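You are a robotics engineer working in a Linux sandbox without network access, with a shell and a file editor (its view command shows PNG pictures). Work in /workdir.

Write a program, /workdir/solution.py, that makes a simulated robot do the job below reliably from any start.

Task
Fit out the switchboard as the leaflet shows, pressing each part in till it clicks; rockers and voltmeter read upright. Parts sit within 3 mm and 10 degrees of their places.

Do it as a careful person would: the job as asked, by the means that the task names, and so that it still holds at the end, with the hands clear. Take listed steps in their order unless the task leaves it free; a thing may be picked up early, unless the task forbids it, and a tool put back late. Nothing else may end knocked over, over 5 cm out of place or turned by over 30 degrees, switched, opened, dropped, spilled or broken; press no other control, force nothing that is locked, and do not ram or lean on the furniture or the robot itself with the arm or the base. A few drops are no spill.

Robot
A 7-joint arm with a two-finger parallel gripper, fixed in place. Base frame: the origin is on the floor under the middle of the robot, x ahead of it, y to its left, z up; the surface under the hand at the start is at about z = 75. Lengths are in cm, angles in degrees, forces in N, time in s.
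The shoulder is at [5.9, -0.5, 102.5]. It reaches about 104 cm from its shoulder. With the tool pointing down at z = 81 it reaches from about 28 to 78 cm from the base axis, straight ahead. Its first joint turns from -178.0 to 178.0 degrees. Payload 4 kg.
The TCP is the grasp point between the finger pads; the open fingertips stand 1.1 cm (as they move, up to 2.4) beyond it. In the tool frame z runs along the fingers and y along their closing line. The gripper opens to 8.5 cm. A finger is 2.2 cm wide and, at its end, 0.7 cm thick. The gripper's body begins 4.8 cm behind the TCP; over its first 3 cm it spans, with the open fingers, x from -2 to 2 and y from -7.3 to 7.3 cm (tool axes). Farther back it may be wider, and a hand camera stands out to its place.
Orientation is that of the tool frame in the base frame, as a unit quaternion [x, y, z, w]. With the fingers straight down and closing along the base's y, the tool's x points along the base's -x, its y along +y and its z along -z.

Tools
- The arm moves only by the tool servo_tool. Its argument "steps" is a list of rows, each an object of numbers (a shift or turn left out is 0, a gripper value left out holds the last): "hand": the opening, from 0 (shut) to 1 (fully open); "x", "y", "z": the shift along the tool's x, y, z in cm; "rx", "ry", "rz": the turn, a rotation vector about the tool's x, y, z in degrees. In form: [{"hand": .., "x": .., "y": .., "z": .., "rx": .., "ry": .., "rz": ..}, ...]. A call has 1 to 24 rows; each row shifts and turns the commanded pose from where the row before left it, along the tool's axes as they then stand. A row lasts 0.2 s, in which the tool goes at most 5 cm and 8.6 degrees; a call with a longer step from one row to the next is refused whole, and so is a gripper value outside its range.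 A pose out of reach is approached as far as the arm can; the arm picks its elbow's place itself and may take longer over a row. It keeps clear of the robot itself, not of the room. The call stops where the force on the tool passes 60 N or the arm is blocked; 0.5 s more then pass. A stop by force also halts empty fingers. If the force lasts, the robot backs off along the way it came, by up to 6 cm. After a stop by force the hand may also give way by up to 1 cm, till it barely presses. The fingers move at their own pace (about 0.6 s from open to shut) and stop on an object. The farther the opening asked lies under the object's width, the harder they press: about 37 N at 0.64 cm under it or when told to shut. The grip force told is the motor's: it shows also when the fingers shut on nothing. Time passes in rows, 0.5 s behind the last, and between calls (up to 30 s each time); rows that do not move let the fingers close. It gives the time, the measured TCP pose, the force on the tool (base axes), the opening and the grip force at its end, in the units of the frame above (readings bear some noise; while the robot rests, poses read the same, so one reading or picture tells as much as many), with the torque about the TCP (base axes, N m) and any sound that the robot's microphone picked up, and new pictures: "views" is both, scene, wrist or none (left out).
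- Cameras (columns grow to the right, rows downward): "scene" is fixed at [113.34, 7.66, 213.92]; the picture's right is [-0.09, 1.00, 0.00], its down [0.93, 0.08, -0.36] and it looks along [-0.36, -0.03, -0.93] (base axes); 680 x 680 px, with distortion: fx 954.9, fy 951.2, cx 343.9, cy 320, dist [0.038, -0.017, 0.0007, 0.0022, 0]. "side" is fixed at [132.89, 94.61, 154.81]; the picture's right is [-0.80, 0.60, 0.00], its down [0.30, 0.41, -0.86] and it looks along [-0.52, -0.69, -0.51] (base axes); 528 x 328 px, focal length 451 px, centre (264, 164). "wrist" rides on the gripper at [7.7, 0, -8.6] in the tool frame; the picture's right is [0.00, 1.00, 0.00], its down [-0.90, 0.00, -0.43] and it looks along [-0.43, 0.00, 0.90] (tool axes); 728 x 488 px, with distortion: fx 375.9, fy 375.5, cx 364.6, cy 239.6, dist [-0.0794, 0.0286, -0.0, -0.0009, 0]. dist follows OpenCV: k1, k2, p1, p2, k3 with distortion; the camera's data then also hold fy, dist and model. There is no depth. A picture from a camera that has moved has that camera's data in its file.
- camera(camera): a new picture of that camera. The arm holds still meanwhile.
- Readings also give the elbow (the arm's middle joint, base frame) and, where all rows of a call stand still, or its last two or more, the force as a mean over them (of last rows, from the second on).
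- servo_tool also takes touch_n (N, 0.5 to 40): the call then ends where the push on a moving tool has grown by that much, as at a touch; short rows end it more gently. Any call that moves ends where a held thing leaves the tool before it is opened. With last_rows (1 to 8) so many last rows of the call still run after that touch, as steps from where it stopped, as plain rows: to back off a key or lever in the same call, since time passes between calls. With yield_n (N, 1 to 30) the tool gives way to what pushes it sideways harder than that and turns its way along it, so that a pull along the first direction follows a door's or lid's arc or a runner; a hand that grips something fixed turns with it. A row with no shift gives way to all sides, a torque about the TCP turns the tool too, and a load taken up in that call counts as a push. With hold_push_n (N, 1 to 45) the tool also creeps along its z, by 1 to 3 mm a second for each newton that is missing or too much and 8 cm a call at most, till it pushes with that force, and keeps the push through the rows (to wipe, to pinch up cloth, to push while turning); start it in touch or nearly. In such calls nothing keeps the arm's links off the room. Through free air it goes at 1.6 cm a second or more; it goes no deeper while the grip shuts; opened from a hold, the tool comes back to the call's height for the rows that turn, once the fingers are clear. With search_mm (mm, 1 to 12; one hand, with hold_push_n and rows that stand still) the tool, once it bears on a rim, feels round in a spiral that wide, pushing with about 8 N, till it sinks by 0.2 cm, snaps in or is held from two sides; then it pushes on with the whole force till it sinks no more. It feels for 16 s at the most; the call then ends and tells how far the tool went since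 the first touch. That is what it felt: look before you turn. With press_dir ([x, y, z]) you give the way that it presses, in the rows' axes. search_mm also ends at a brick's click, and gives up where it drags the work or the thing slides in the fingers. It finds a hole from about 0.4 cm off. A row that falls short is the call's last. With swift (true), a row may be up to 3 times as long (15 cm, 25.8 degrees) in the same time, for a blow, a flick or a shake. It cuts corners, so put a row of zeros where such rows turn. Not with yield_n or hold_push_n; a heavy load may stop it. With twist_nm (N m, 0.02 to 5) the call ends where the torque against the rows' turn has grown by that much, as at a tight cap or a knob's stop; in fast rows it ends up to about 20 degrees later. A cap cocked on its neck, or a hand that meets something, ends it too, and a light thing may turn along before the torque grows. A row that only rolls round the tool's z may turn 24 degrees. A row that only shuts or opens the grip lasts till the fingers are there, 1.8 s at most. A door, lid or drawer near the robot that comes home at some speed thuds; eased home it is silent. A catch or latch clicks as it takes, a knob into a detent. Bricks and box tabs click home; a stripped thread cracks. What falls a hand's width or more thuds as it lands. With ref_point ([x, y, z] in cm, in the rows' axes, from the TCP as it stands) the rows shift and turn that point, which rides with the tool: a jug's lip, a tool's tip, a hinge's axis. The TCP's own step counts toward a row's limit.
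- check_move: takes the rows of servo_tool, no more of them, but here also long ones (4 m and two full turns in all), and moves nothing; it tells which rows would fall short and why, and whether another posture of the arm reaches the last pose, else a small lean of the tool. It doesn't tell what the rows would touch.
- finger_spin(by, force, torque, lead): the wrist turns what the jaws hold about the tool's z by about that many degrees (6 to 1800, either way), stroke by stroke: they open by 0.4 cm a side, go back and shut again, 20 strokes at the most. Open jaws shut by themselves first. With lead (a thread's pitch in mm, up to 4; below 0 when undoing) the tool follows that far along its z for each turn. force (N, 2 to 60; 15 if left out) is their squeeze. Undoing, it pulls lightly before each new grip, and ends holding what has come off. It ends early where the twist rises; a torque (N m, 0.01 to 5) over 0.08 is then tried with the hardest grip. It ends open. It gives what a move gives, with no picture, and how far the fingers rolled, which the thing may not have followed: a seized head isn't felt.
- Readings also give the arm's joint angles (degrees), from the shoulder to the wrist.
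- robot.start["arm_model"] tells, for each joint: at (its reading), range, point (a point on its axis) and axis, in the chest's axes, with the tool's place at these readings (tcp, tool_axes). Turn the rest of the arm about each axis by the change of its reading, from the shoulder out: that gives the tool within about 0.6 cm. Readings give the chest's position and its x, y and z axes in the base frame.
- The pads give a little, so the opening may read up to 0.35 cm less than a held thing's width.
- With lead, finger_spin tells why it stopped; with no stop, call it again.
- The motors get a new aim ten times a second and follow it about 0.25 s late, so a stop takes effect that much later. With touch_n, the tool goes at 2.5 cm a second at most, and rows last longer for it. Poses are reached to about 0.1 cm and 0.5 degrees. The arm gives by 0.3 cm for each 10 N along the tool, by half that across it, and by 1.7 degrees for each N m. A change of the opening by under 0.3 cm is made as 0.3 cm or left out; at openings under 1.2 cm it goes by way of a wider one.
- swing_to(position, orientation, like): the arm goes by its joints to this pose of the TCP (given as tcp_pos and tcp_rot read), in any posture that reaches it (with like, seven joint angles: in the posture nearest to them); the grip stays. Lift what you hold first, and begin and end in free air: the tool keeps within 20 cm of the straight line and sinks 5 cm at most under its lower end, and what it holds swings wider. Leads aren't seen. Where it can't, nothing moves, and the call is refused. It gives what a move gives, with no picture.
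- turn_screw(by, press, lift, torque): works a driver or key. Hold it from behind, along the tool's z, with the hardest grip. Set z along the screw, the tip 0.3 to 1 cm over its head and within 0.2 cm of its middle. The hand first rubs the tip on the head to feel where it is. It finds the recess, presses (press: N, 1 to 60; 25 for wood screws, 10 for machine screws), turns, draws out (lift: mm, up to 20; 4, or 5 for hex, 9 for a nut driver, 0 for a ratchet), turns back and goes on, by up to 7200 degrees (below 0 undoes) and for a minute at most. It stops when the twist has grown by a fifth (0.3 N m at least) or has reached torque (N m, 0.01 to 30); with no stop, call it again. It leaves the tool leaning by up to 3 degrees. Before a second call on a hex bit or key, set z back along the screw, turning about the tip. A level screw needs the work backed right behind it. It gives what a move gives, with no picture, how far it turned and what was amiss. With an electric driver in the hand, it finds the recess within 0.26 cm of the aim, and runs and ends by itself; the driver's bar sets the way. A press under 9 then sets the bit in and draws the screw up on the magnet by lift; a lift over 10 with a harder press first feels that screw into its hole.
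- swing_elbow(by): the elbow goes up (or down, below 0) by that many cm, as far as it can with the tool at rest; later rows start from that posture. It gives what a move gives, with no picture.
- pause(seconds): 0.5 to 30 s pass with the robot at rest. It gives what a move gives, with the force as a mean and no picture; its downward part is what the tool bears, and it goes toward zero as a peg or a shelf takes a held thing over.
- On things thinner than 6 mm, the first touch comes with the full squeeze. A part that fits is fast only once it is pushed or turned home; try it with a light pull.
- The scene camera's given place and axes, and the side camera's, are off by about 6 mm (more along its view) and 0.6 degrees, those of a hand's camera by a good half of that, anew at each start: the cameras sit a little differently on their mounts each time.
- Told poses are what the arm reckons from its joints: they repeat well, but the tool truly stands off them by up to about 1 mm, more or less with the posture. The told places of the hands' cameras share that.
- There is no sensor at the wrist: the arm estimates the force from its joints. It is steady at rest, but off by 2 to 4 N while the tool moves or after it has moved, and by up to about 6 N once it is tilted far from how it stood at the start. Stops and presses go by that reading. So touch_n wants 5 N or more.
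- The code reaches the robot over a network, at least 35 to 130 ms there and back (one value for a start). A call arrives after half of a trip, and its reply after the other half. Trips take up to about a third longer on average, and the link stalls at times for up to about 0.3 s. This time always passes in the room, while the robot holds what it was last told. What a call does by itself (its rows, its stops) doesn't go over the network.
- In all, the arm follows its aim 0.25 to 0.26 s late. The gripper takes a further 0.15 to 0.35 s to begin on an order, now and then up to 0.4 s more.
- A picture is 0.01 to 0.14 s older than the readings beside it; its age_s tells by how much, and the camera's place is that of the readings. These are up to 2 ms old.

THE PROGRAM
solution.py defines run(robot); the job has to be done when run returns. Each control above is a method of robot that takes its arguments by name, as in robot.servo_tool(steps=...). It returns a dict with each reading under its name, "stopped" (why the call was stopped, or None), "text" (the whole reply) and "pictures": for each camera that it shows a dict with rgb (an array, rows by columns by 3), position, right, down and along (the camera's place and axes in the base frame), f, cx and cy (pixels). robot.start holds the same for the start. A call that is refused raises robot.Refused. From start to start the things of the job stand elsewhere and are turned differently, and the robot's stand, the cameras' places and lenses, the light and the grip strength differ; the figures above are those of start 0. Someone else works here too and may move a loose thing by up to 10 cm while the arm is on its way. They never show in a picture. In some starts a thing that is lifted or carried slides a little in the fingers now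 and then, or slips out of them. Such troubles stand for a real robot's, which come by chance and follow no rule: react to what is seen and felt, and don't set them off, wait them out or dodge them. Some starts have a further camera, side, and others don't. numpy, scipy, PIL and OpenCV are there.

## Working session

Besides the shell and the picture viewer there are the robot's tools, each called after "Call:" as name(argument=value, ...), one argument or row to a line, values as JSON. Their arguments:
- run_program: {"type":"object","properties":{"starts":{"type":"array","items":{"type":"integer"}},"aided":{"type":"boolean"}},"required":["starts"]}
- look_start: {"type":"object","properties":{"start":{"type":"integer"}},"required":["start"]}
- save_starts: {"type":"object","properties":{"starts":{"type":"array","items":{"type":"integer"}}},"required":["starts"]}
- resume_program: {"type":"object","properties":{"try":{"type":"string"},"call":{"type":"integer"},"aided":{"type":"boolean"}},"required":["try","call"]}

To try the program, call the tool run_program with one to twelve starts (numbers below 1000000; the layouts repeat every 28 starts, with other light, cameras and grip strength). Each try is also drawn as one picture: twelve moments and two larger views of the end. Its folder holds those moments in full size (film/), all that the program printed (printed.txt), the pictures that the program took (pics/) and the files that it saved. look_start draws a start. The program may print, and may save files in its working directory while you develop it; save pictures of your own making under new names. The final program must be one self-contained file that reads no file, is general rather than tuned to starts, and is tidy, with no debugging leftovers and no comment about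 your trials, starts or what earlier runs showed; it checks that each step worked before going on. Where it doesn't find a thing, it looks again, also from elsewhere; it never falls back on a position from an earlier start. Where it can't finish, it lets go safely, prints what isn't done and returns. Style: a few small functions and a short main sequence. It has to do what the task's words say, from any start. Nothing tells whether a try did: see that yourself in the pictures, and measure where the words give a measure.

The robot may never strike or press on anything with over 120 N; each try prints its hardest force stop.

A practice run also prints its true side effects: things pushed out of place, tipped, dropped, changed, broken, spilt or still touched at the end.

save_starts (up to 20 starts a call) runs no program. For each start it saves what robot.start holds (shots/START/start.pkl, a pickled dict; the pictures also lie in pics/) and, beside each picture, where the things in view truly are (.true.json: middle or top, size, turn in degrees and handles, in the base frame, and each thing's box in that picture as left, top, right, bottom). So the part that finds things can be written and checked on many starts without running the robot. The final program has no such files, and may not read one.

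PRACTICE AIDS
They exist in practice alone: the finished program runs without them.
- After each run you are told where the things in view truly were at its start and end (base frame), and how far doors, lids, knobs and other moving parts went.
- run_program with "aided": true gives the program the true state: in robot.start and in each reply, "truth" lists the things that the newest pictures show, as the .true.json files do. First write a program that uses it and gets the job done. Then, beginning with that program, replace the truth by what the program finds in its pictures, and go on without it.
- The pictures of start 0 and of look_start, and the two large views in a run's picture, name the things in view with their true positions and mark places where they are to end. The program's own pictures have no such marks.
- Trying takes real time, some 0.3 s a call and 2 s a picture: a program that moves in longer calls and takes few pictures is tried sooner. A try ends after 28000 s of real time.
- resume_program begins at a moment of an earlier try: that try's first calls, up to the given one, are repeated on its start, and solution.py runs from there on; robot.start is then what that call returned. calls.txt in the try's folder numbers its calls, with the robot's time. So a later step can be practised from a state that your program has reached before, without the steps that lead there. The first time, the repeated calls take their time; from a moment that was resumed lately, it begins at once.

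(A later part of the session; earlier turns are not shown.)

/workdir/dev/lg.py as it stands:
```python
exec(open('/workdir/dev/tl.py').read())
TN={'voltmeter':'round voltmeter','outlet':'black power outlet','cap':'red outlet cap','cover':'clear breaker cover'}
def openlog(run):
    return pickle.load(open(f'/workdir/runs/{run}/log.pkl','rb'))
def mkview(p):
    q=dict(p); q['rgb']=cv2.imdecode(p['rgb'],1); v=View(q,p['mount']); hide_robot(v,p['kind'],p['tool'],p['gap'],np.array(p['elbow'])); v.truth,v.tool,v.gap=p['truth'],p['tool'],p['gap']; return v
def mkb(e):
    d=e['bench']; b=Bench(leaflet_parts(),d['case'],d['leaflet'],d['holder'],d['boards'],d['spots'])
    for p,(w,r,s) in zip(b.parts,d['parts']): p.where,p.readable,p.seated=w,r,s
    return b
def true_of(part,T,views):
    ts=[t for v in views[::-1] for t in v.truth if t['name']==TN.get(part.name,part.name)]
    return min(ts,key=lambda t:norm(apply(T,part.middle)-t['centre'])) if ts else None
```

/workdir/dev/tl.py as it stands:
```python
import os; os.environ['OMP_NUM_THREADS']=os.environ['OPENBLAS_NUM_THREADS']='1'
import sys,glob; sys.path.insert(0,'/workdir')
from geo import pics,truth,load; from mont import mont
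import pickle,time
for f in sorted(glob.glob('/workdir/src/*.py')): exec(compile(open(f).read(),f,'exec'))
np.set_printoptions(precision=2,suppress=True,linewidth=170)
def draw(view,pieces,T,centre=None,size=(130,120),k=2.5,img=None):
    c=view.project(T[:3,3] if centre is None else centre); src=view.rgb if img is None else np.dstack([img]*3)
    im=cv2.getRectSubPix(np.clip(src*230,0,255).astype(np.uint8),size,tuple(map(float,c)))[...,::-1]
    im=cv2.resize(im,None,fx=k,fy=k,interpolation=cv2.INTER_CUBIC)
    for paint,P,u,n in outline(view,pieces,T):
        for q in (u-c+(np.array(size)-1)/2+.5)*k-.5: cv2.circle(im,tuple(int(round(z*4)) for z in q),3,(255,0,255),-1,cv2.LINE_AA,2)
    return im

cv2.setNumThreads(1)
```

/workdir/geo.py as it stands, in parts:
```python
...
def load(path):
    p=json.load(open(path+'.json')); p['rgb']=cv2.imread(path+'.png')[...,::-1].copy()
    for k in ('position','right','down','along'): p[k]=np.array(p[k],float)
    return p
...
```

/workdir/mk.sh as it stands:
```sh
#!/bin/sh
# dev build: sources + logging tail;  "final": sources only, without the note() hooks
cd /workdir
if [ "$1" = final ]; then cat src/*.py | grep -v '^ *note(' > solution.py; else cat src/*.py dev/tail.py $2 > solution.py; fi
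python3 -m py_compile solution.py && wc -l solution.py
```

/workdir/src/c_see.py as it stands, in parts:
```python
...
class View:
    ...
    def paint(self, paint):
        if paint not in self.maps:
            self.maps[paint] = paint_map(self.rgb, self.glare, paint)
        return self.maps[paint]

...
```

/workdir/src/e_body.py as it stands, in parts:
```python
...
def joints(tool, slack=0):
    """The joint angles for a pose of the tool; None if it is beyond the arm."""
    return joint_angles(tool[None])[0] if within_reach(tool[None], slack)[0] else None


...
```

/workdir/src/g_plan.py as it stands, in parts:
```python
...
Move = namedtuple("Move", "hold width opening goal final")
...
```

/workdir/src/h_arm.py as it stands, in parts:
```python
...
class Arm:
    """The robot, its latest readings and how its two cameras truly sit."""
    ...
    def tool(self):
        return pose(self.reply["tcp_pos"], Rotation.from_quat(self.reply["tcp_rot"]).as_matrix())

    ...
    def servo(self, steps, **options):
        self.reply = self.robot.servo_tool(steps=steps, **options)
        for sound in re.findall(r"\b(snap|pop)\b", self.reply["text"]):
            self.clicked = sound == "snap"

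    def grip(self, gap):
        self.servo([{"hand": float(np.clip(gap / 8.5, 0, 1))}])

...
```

View /workdir/runs/012_start14/film.png

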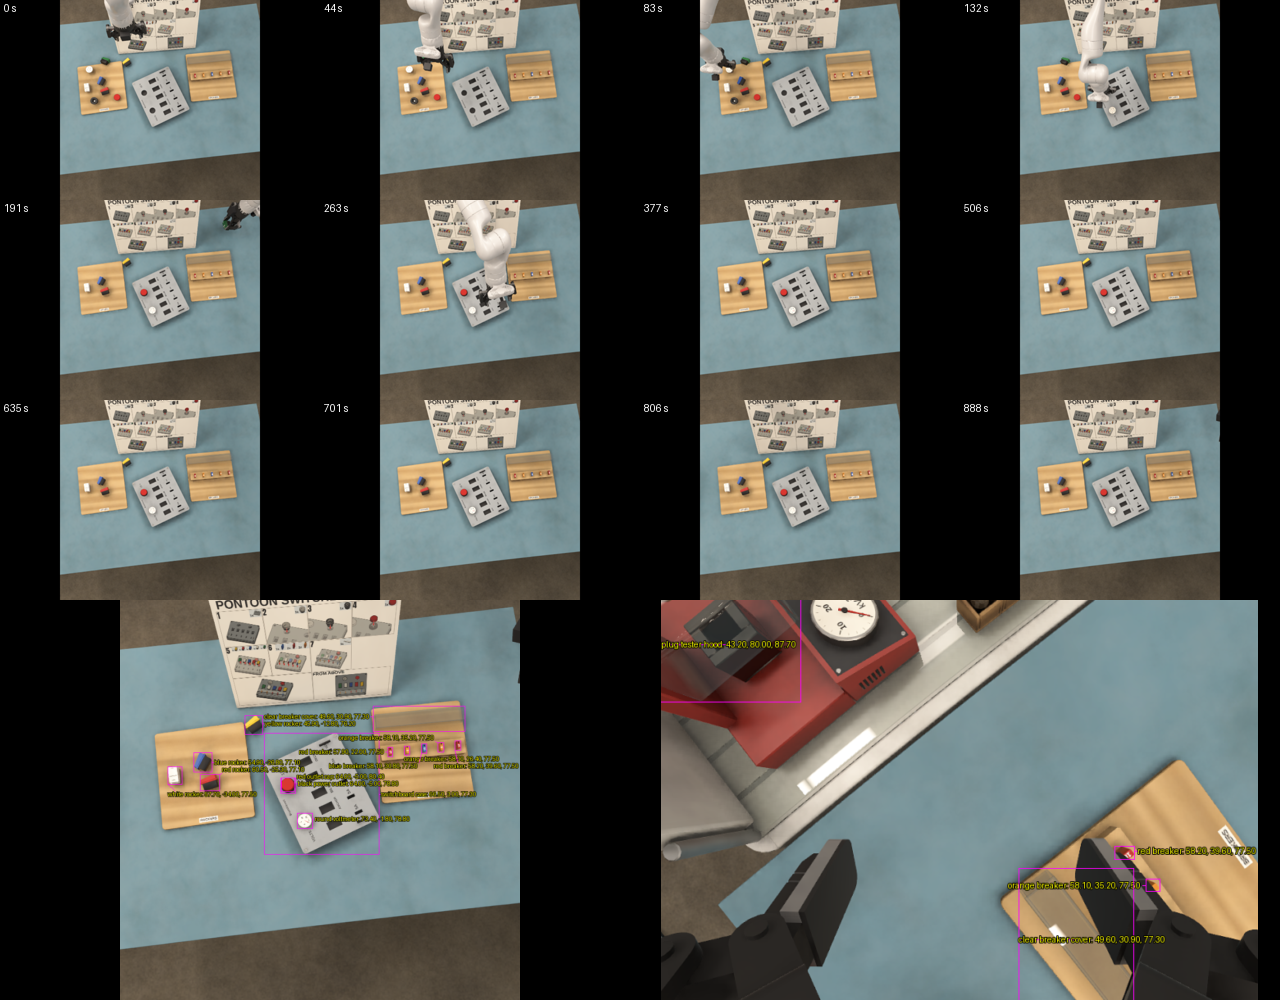

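```bash
cd /workdir; cat > /tmp/w.py <<'E'
exec(open('/workdir/dev/lg.py').read())
L,P=openlog('012_start14'); e=L[26]; b=mkb(e); m=Move(*L[27]['move']); p=b.parts[e['part']]
for T in (p.where@m.hold,m.goal@m.hold): print(T[:3,2],T[:3,0],joints(T))
print([(s[:2].round(),round(float(r))) for s,r in b.spots])
ims=[]
for run in ('012_start0','012_start18'):
    L,P=openlog(run)
    k=[i for i,e in enumerate(L) if e['tag']=='hover'][-2]; e=L[k]; b=mkb(e); p=b.parts[e['part']]; views=[mkview(P[i]) for i in e['views']]
    t=true_of(p,p.where,views); print(t,p.centre,p.where[:3,:3])
    ims.append(np.hstack([draw(v,p.pieces,p.where,size=(130,110),k=3) for v in views]))
    ims.append(np.hstack([draw(v,[],p.where,size=(130,110),k=3,img=v.paint('red')) for v in views]))
cv2.imwrite('v/a.png',np.vstack(ims))
E
python3 /tmp/w.py
```

```text
[ 0.    0.25 -0.97] [-0.   -0.97 -0.25] [  52.14   39.41    0.    110.05  -25.5    20.86 -119.1 ]
[-0.65  0.65 -0.38] [-0.27  0.27  0.92] [ 23.75  67.89   0.    87.71 -61.74  77.87 156.81]
[(array([32., 42.]), 12), (array([48., -5.]), 6), (array([ 32., -36.]), 12), (array([36., 36.]), 9), (array([33., 49.]), 13), (array([ 37., -41.]), 8), (array([ 84., -16.]), 13), (array([ 39., -33.]), 6), (array([ 76., -12.]), 6), (array([ 32., -29.]), 10), (array([26., 46.]), 7), (array([28., 37.]), 8), (array([39., 45.]), 6), (array([85., 27.]), 14), (array([ 85., -23.]), 14), (array([88., 20.]), 14)]
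{'name': 'red breaker', 'centre': [31.3, 41.8, 75.3], 'size': [0.7, 2.0, 3.3], 'yaw': -120.0, 'tilt': 90, 'foot_top_z': [75.0, 75.7]} [31.5  41.17 76.66] [[ 0.27 -0.81  0.52]
 [ 0.84  0.47  0.29]
 [-0.47  0.35  0.81]]
{'name': 'red breaker', 'centre': [37.9, -34.9, 75.3], 'size': [0.7, 2.0, 3.3], 'yaw': 61.0, 'tilt': 90, 'foot_top_z': [75.0, 75.7]} [ 37.76 -35.67  76.81] [[ 0.19  0.91 -0.36]
 [-0.9   0.31  0.31]
 [ 0.4   0.27  0.88]]
```

View /workdir/v/a.png

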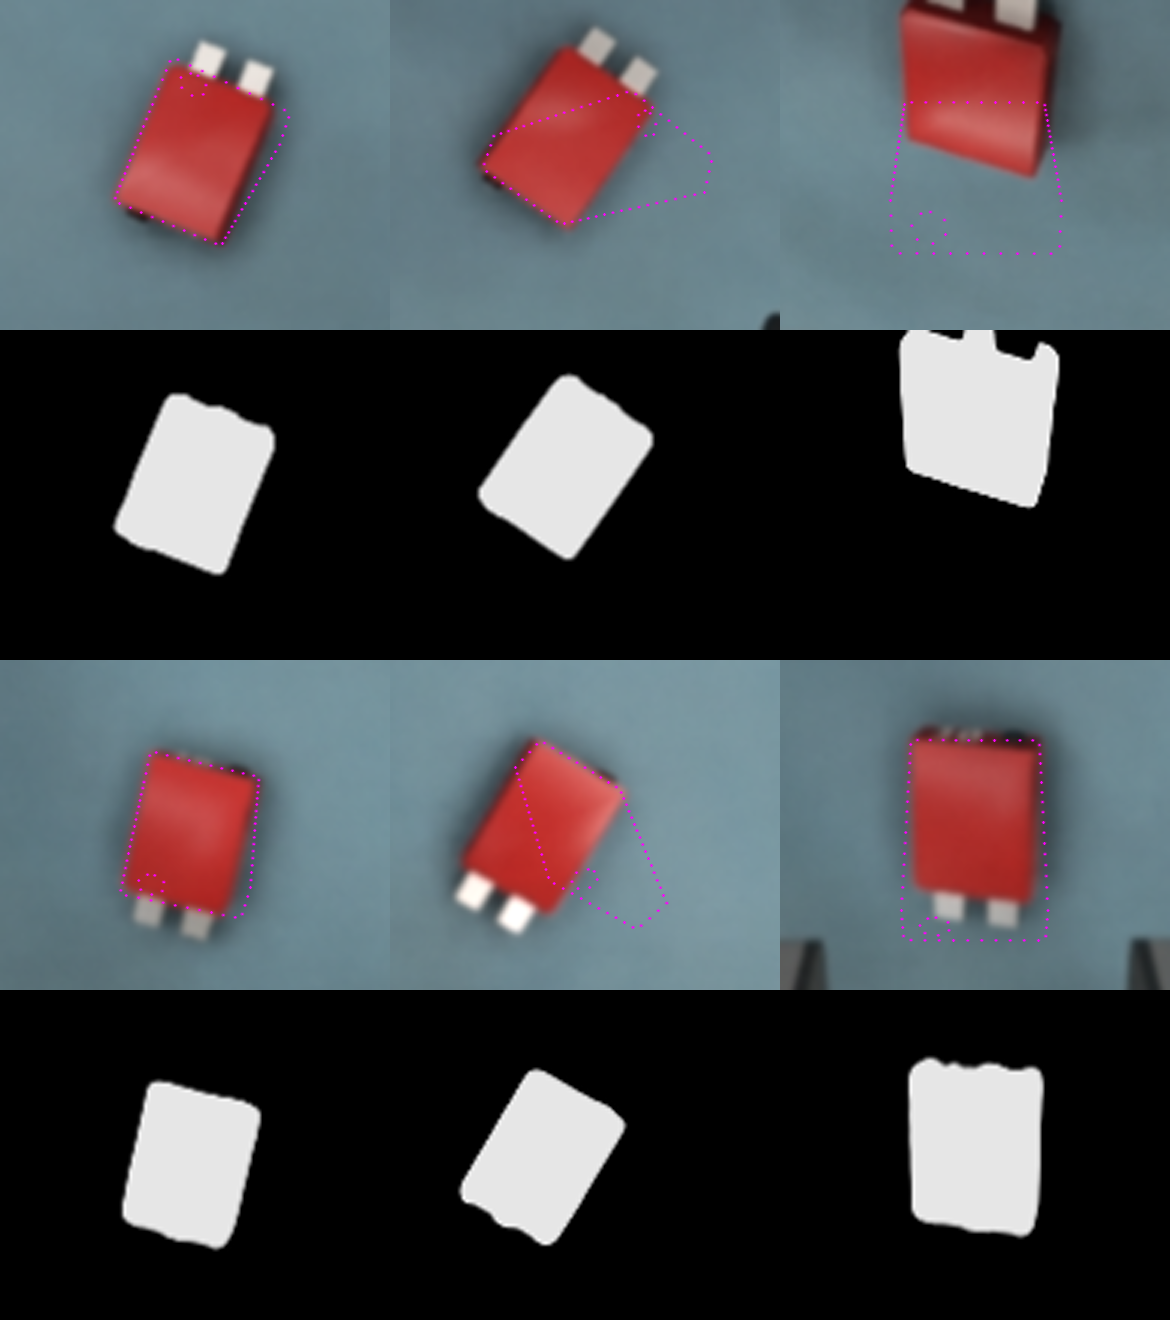

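```bash
cd /workdir; python3 - <<'E'
import json,glob,cv2,numpy as np,os
ims=[]
for s in range(28):
    fs=glob.glob(f'shots/{s}/pics/*.true.json'); seen={}
    for f in fs:
        d=json.load(open(f)); d=d if isinstance(d,list) else d.get('things',d)
        for t in d: seen[t['name']]=t
    c=seen['switchboard case']['centre']
    print(s,np.round(c[:2]),[(n,np.round(t.get('centre',t.get('top',0))).tolist()) for n,t in seen.items() if not any(k in n for k in('rocker','breaker','outlet','voltmeter','switchboard'))])
    f=glob.glob(f'shots/{s}/pics/*side.png')
    if f and len(ims)<12:
        im=cv2.resize(cv2.imread(f[0]),(420,261)); cv2.putText(im,str(s),(5,20),0,.7,(0,255,255),2); ims.append(im)
cv2.imwrite('v/a.png',np.vstack([np.hstack(ims[i:i+3]) for i in range(0,len(ims)//3*3,3)]))
E
```

```text
0 [63.  2.] []
1 [ 59. -13.] []
2 [ 51. -53.] []
3 [ 52. -48.] []
4 [61. -2.] []
5 [ 50. -52.] []
6 [62.  8.] []
7 [63. -8.] []
8 [63.  3.] []
9 [61.  5.] []
10 [ 58. -12.] []
11 [62. -7.] []
12 [64. -3.] []
13 [ 45. -48.] []
14 [66.  3.] []
15 [67. -6.] []
16 [69. -1.] []
17 [ 48. -52.] []
18 [ 53. -53.] []
19 [68.  9.] []
20 [62.  4.] []
21 [ 37. -53.] []
22 [ 42. -46.] []
23 [ 46. -52.] []
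24 [58. -2.] []
25 [62.  1.] []
26 [ 57. -44.] []
27 [60. -8.] []
```

View /workdir/v/a.png

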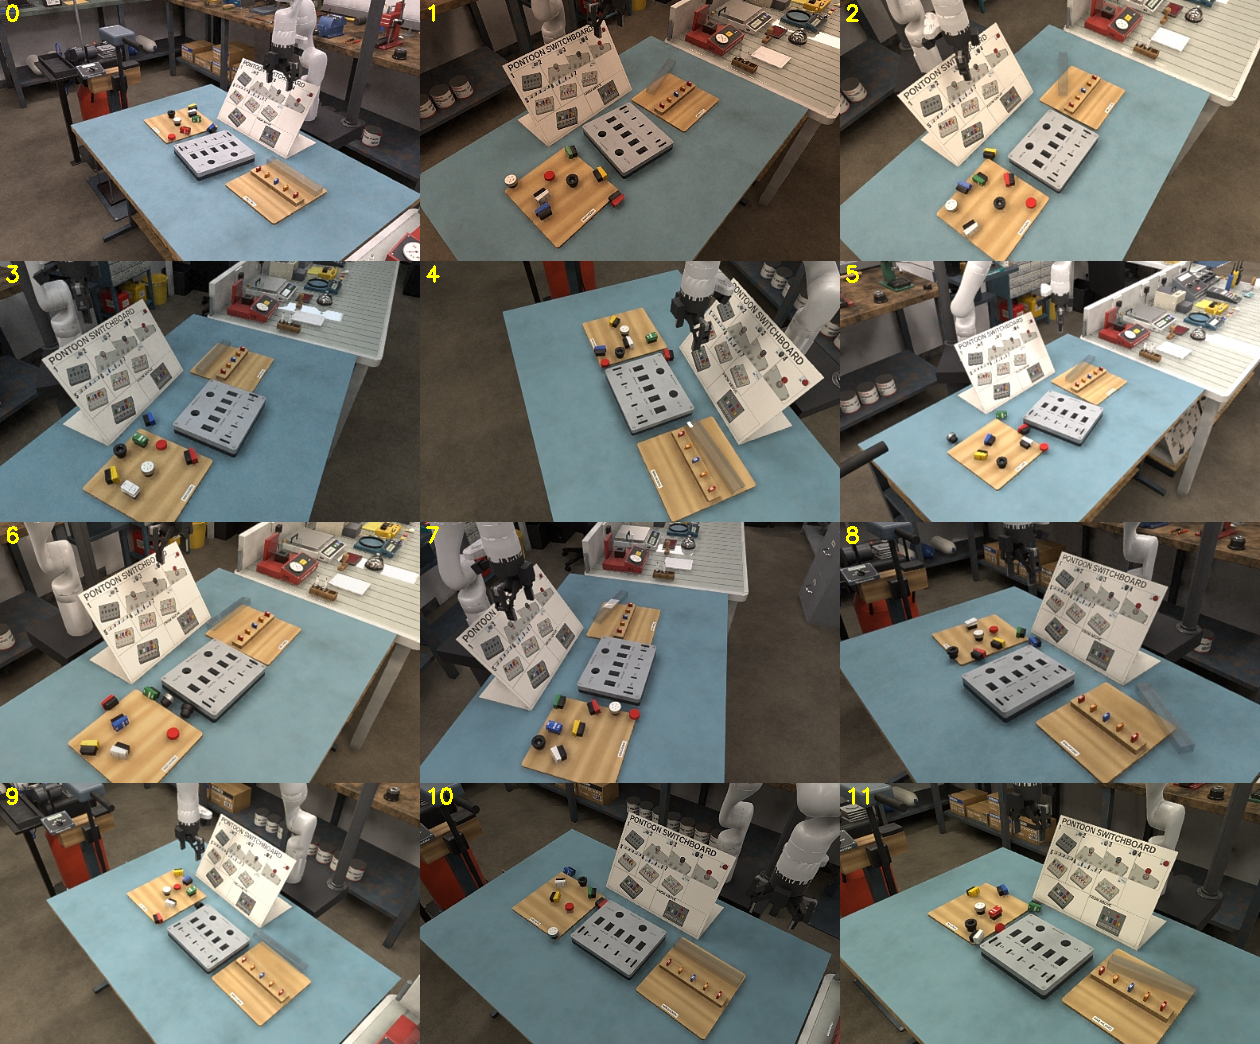

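```bash
cd /workdir; for s in 14 18 0; do echo == $s; grep -h "carried\|hold_push" runs/012_start$s/trace.txt | sed 's/servo_tool n=5//; s/stopped in row.*//; s/the tool went since the first touch/went/; s/el=.*j7=[-0-9]*//; s/F=\[[^]]*\]//; s/.hold_push_n.: //; s/.search_mm.: //' | cut -c1-130 | head -44; done
```

```text
== 14
  91.0 carried 9 sup 0.44 case 0.86 [-0.03  0.09 -0.06] tilt 0/0 yaw -161/-165
 100.4    #47  {26, 3} p=[73.34 -1.68 81.58]  gap=3.68  went: [-0.09, 0.01, -0.17] heard: snap 
 120.6 carried 14 sup 0.55 case 0.90 [-0.16  0.01  0.06] tilt 0/0 yaw 4/110
 132.4    #64  {26, 3} p=[63.81 -5.06 81.57]  gap=3.71  went: [-0.11, -0.06, -0.21] heard: snap 
 151.5 carried 19 sup 0.63 case 0.91 [-0.12  0.02  0.01] tilt 0/0 yaw -11/130
 161.1    #81  {26, 3} p=[63.78 -4.99 82.9 ]  gap=3.26  went: [-0.15, 0.02, -0.11] heard: snap 
 190.8 carried 24 sup 0.76 case 0.00 [-0.04 -0.1   0.06] tilt 82/85 yaw 92/100
== 18
  81.6 carried 6 sup 0.32 case 0.80 [-0.03  0.03 -0.07] tilt 0/0 yaw 127/128
  90.6    #42  {26, 3} p=[ 50.99 -60.61  81.94]  gap=3.65  went: [-0.03, 0.13, -0.22] heard: snap 
 111.3 carried 11 sup 0.46 case 0.86 [0.02 0.03 0.08] tilt 0/1 yaw 22/74
 121.1    #60  {26, 3} p=[ 44.27 -52.82  82.02]  gap=3.65  went: [-0.02, 0.16, -0.2] heard: snap 
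 147.9 carried 16 sup 0.60 case 0.90 [ 0.06 -0.02 -0.14] tilt 0/2 yaw 82/-31
 155.2    #80  {26, 3} p=[ 44.72 -53.57  82.8 ]  gap=3.27  went: [-0.04, -0.06, -0.09] heard: snap 
 175.4 carried 21 sup 0.49 case 0.82 [ 0.06 -0.07  0.15] tilt 82/83 yaw 133/136
 210.8 carried 26 sup 0.27 case 0.90 [0.02 0.   0.05] tilt 0/1 yaw 45/45
 249.4 carried 31 sup 0.67 case 0.89 [0.06 0.03 0.09] tilt 0/1 yaw 127/128
 259.2    #138  {26, 3} p=[ 57.87 -60.34  81.87]  gap=4.0  went: [0.04, 0.02, -0.14] heard: snap 
 281.6 carried 36 sup 0.80 case 0.89 [-0.07  0.    0.04] tilt 82/82 yaw 27/26
 321.7 carried 41 sup 0.37 case 0.90 [-0.02  0.03  0.17] tilt 0/0 yaw 45/45
 358.9 carried 46 sup 0.54 case 0.82 [-0.03  0.01  0.09] tilt 0/2 yaw 127/127
 370.2    #200  {26, 3} p=[ 55.39 -57.01  81.81]  gap=4.0  went: [0.01, 0.06, -0.11] heard: snap 
 391.0 carried 51 sup 0.53 case 0.74 [ 0.05 -0.04 -0.06] tilt 82/82 yaw 137/135
 429.1 carried 56 sup 0.30 case 0.92 [-0.    0.07  0.05] tilt 0/1 yaw 45/45
 459.1 carried 61 sup 0.39 case 0.88 [0.09 0.13 0.08] tilt 0/0 yaw 127/127
 469.2    #257  {26, 3} p=[ 52.61 -53.65  82.01]  gap=2.33  went: [-0.04, 0.11, -0.13] heard: snap 
 489.6 carried 66 sup 0.76 case 0.86 [-0.01 -0.04  0.12] tilt 82/82 yaw -13/-12
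 529.2 carried 71 sup 0.69 case 0.69 [-0.01  0.05  0.06] tilt 0/0 yaw -150/-150
 561.1 carried 76 sup 0.62 case 0.81 [-0.01 -0.03 -0.06] tilt 0/1 yaw 127/127
 570.7    #315  {26, 3} p=[ 50.1  -50.07  81.87]  gap=2.33  went: [-0.06, 0.06, -0.13] heard: snap 
 592.1 carried 81 sup 0.57 case 0.82 [ 0.1  -0.15  0.18] tilt 82/82 yaw 135/138
 631.5 carried 86 sup 0.19 case 0.88 [0.11 0.09 0.12] tilt 0/1 yaw 45/45
 661.5 carried 91 sup 0.70 case 0.72 [-0.04 -0.   -0.07] tilt 0/1 yaw 127/127
 671.1    #373  {26, 3} p=[ 47.42 -46.54  81.91]  gap=2.33  went: [-0.07, 0.07, -0.13] heard: snap 
 695.5 carried 96 sup 0.28 case 0.77 [-0.01 -0.02  0.05] tilt 0/1 yaw 127/127
 715.7    #392  {26, 3} p=[ 63.2  -55.94  82.41]  gap=2.0  went: [0.24, -0.06, -0.12] 
 728.9    #396  {33, 5} p=[ 63.12 -55.85  82.14]  gap=2.0  went: [0.13, 0.07, -0.99] heard: snap 
 755.6 carried 101 sup 0.23 case 0.76 [ 0.02 -0.01  0.03] tilt 0/0 yaw 127/127
 765.3    #416  {26, 3} p=[ 60.84 -52.84  82.32]  gap=2.0  went: [-0.03, 0.17, -0.16] heard: snap 
 788.0 carried 106 sup 0.23 case 0.74 [ 0.03 -0.06  0.01] tilt 0/0 yaw 127/127
 799.8    #434  {26, 3} p=[ 58.35 -49.52  82.16]  gap=2.0  went: [0.31, -0.18, -0.22] 
 823.9    #439  {33, 5} p=[ 58.67 -50.39  82.55]  gap=2.0  went: [0.62, -1.02, -1.0] 
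 848.0    #444  {40, 7} p=[ 58.52 -49.77  82.33]  gap=2.0  went: [0.53, -0.47, -0.68] 
 854.6 carried 107 sup 0.05 case 0.89 [ 0.53 -0.52 -0.73] tilt 0/54 yaw 135/134
 886.2 carried 113 sup 0.25 case 0.74 [ 0.12 -0.08  0.02] tilt 0/0 yaw 127/127
 905.7    #472  {26, 3} p=[ 58.04 -49.43  82.27]  gap=2.0  went: [-0.04, -0.11, -0.16] heard: snap 
== 0
  64.4 carried 6 sup 0.22 case 0.91 [-0.1  -0.01  0.08] tilt 0/0 yaw -7/-7
  74.0    #37  {26, 3} p=[58.71  9.81 81.72]  gap=3.63  went: [-0.16, -0.03, -0.13] heard: snap 
  95.8 carried 11 sup 0.56 case 0.88 [ 0.05  0.07 -0.1 ] tilt 0/1 yaw 23/-105
 108.2    #54  {26, 3} p=[68.9   8.63 81.31]  gap=3.6  went: [-0.03, 0.02, -0.41] heard: snap 
 127.1 carried 16 sup 0.53 case 0.89 [0.12 0.08 0.05] tilt 0/1 yaw 23/-75
 138.1    #71  {26, 3} p=[68.88  8.66 82.95]  gap=3.27  went: [-0.01, 0.08, -0.1] heard: snap 
 176.7 carried 25 sup 0.32 case 0.00 [-0.15  0.11  0.03] tilt 0/1 yaw 150/150
 212.4 carried 30 sup 0.68 case 0.88 [ 0.01 -0.03  0.12] tilt 0/0 yaw -7/-7
 221.5    #122  {26, 3} p=[54.24  3.91 82.25]  gap=2.31  went: [-0.11, -0.04, -0.14] heard: snap 
 250.3 carried 35 sup 0.30 case 0.00 [-0.07  0.08 -0.03] tilt 0/0 yaw 150/150
 283.8 carried 40 sup 0.29 case 0.86 [0.01 0.02 0.47] tilt 0/2 yaw -7/-7
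 289.2    #164  {26, 3} p=[58.66  3.33 82.43]  gap=2.28  went: [-0.09, -0.14, -1.64] heard: snap 
 318.0 carried 45 sup 0.58 case 0.84 [ 0.02 -0.03  0.11] tilt 0/3 yaw -7/-7
 327.2    #186  {26, 3} p=[63.42  2.83 81.88]  gap=3.99  went: [-0.03, -0.06, -1.77] heard: snap 
 353.1 carried 50 sup 0.84 case 0.00 [ 0.03 -0.03  0.13] tilt 0/1 yaw 150/150
 387.6 carried 55 sup 0.47 case 0.73 [-0.02  0.07  0.42] tilt 0/1 yaw -7/-7
 398.6    #228  {26, 3} p=[67.31  2.27 82.35]  gap=2.31  went: [-0.14, -0.08, -0.16] heard: snap 
 427.0 carried 60 sup 0.33 case 0.00 [-0.13  0.07  0.04] tilt 0/1 yaw 150/150
 460.1 carried 65 sup 0.65 case 0.70 [-0.05  0.07 -0.06] tilt 0/0 yaw -7/-7
 471.2    #270  {26, 3} p=[71.73  1.84 81.91]  gap=2.31  went: [-0.09, 0.03, -0.13] heard: snap 
 495.4 carried 70 sup 0.31 case 0.82 [0.08 0.03 0.1 ] tilt 0/0 yaw -7/-7
 506.7    #289  {26, 3} p=[53.48 -2.94 82.38]  gap=2.01  went: [-0.11, -0.15, -0.12] heard: snap 
 527.4 carried 75 sup 0.18 case 0.78 [0.05 0.09 0.09] tilt 0/1 yaw -7/-7
 540.6    #308  {26, 3} p=[57.55 -3.33 82.45]  gap=2.01  went: [-0.37, -0.05, -0.05] 
 552.6    #313  {33, 5} p=[57.69 -3.29 81.62]  gap=2.01  went: [-0.19, -0.01, -1.51] 
 564.8    #317  {40, 7} p=[57.88 -3.31 81.4 ]  gap=2.01  went: [-0.05, 0.02, -0.88] heard: snap 
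 586.6 carried 80 sup 0.31 case 0.79 [0.04 0.05 0.17] tilt 1/0 yaw -7/-7
 599.5    #335  {26, 3} p=[61.96 -3.96 82.46]  gap=2.01  went: [-0.34, -0.08, -0.16] 
 621.1    #339  {33, 5} p=[62.47 -3.9  82.5 ]  gap=2.01  went: [0.24, -0.08, -0.06] 
 642.9    #343  {40, 7} p=[62.47 -3.92 82.46]  gap=2.01  went: [0.14, -0.06, -0.07] 
 651.4 carried 81 sup 0.24 case 0.00 [0.08 0.15 0.08] tilt 0/3 yaw 60/61
 675.1 carried 86 sup 0.34 case 0.81 [ 0.12 -0.02 -0.  ] tilt 0/3 yaw -7/-8
 694.1    #368  {26, 3} p=[62.4  -3.89 82.2 ]  gap=2.01  went: [0.08, 0.01, 0.0] 
 715.9    #372  {33, 5} p=[62.36 -3.89 82.16]  gap=2.01  went: [0.02, -0.03, -0.04] 
 737.5    #376  {40, 7} p=[62.26 -3.89 82.11]  gap=2.01  went: [-0.07, -0.03, -0.03] 
 746.1 carried 87 sup 0.08 case 0.00 [-0.04  0.03 -0.02] tilt 0/8 yaw 60/60
```

```bash
cd /workdir; cat > /tmp/x.py <<'E'


def run(robot):
    arm = Arm(robot)
    def show(tag):
        r = arm.reply
        print(tag, r["clock"], r["tcp_pos"], r["contact_force"], r["finger_gap"], re.findall(r"heard: [^\n]*", r["text"]), r["stopped"])
    show("start")
    down = (arm.tool[:3, :3].T @ -Z).tolist()
    for f, n in ((12, 4), (26, 5), (26, 5), (4, 4), (4, 4)):
        arm.servo([{}] * n, hold_push_n=f, press_dir=down); show(f"push {f}")
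    arm.servo([{}] * 3); show("rest")
    arm.grip(2.8); show("open")
    arm.servo([{}] * 3); show("rest")
E
./mk.sh dev /tmp/x.py; grep -n "" runs/012_start0/calls.txt | sed -n 333,337p | cut -c1-150
```

```text
1583 solution.py
333:333 586.7 s camera
334:334 588.9 s servo_tool
335:335 599.5 s servo_tool
336:336 600.2 s servo_tool
337:337 602.4 s servo_tool
```

Call:
resume_program(
  try="012_start0",
  call=334,
)

```text
start 0: the program ran to its end; ended at 600 s after 8 calls; force stops 0; side effects: none; picture: runs/013_start0/film.png
truly, at the start (base frame, cm): switchboard case middle [63.0, 2.5, 77.3], turned -7.0 degrees; round voltmeter middle [61.1, -27.0, 77.4], turned -101.0 degrees; black power outlet middle [59.6, -34.7, 77.4], turned -148.0 degrees; red outlet cap middle [69.7, -18.0, 76.8], turned -98.0 degrees; green rocker middle [52.4, -24.8, 77.1], turned -107.0 degrees; white rocker middle [50.9, -30.2, 77.1], turned 79.0 degrees; blue rocker middle [51.7, -13.9, 76.8], turned 110.0 degrees; red rocker middle [61.9, -19.2, 77.1], turned -153.0 degrees; yellow rocker middle [47.4, -35.1, 77.1], turned 88.0 degrees; orange breaker middle [57.3, 34.8, 77.5], turned 90.0 degrees; orange breaker middle [57.3, 26.0, 77.5], turned 90.0 degrees; red breaker middle [57.3, 21.6, 77.5], turned 90.0 degrees; red breaker middle [57.3, 39.2, 77.5], turned 90.0 degrees; blue breaker middle [57.3, 30.4, 77.5], turned 90.0 degrees; clear breaker cover middle [48.8, 30.4, 77.3], turned 90.0 degrees; switchboard leaflet middle [32.3, -1.3, 88.3], turned 92.0 degrees
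truly, at the end (base frame, cm): switchboard case middle [63.0, 2.5, 77.3], turned -7.0 degrees; round voltmeter middle [58.9, 9.8, 78.8], turned -6.0 degrees; black power outlet middle [68.8, 8.6, 78.8], turned -103.0 degrees; red outlet cap middle [68.8, 8.6, 80.4], turned -75.0 degrees; green rocker middle [54.3, 3.9, 78.9], turned -7.0 degrees; white rocker middle [58.7, 3.4, 78.9], turned -7.0 degrees; blue rocker middle [63.1, 2.9, 78.9], turned -7.0 degrees; red rocker middle [67.4, 2.3, 78.9], turned -7.0 degrees; yellow rocker middle [71.8, 1.8, 78.9], turned -7.0 degrees; orange breaker middle [53.5, -2.8, 79.2], turned -6.0 degrees; orange breaker middle [57.9, -3.3, 79.2], turned -7.0 degrees; red breaker middle [62.2, -3.9, 79.2], turned -7.0 degrees; red breaker middle [57.3, 39.2, 77.5], turned 90.0 degrees; blue breaker middle [57.3, 30.4, 77.5], turned 90.0 degrees; clear breaker cover middle [48.8, 30.4, 77.3], turned 90.0 degrees; rocker board middle [59.3, -27.8, 75.4], turned 86.0 degrees
start 588.9 [62.3, -3.84, 82.61] [-1.9, -0.2, 0.5] 2.01 [] stopped in row 6: the force on the tool changed by as much as was asked; the commanded pose now lies on the row's line, as far along as the tool got
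push 12 590.3 [62.32, -3.84, 82.58] [-6.2, -1.1, 13.0] 2.01 [] None
push 26 591.8 [62.3, -3.88, 82.49] [-11.4, 0.4, 25.8] 2.01 ['heard: snap'] None
push 26 593.4 [62.3, -3.88, 82.49] [-11.4, 0.5, 25.8] 2.01 [] None
push 4 594.7 [62.3, -3.87, 82.49] [-3.0, -1.1, 2.9] 2.01 [] None
push 4 596.1 [62.3, -3.88, 82.49] [-3.6, -0.3, 4.6] 2.01 [] None
rest 597.2 [62.3, -3.88, 82.49] [-3.5, -0.1, 4.8] 2.01 [] None
open 598.8 [62.3, -3.88, 82.48] [-1.9, 0.2, -0.4] 2.81 [] None
rest 599.9 [62.3, -3.88, 82.49] [-1.9, 0.1, -0.2] 2.81 [] None
```

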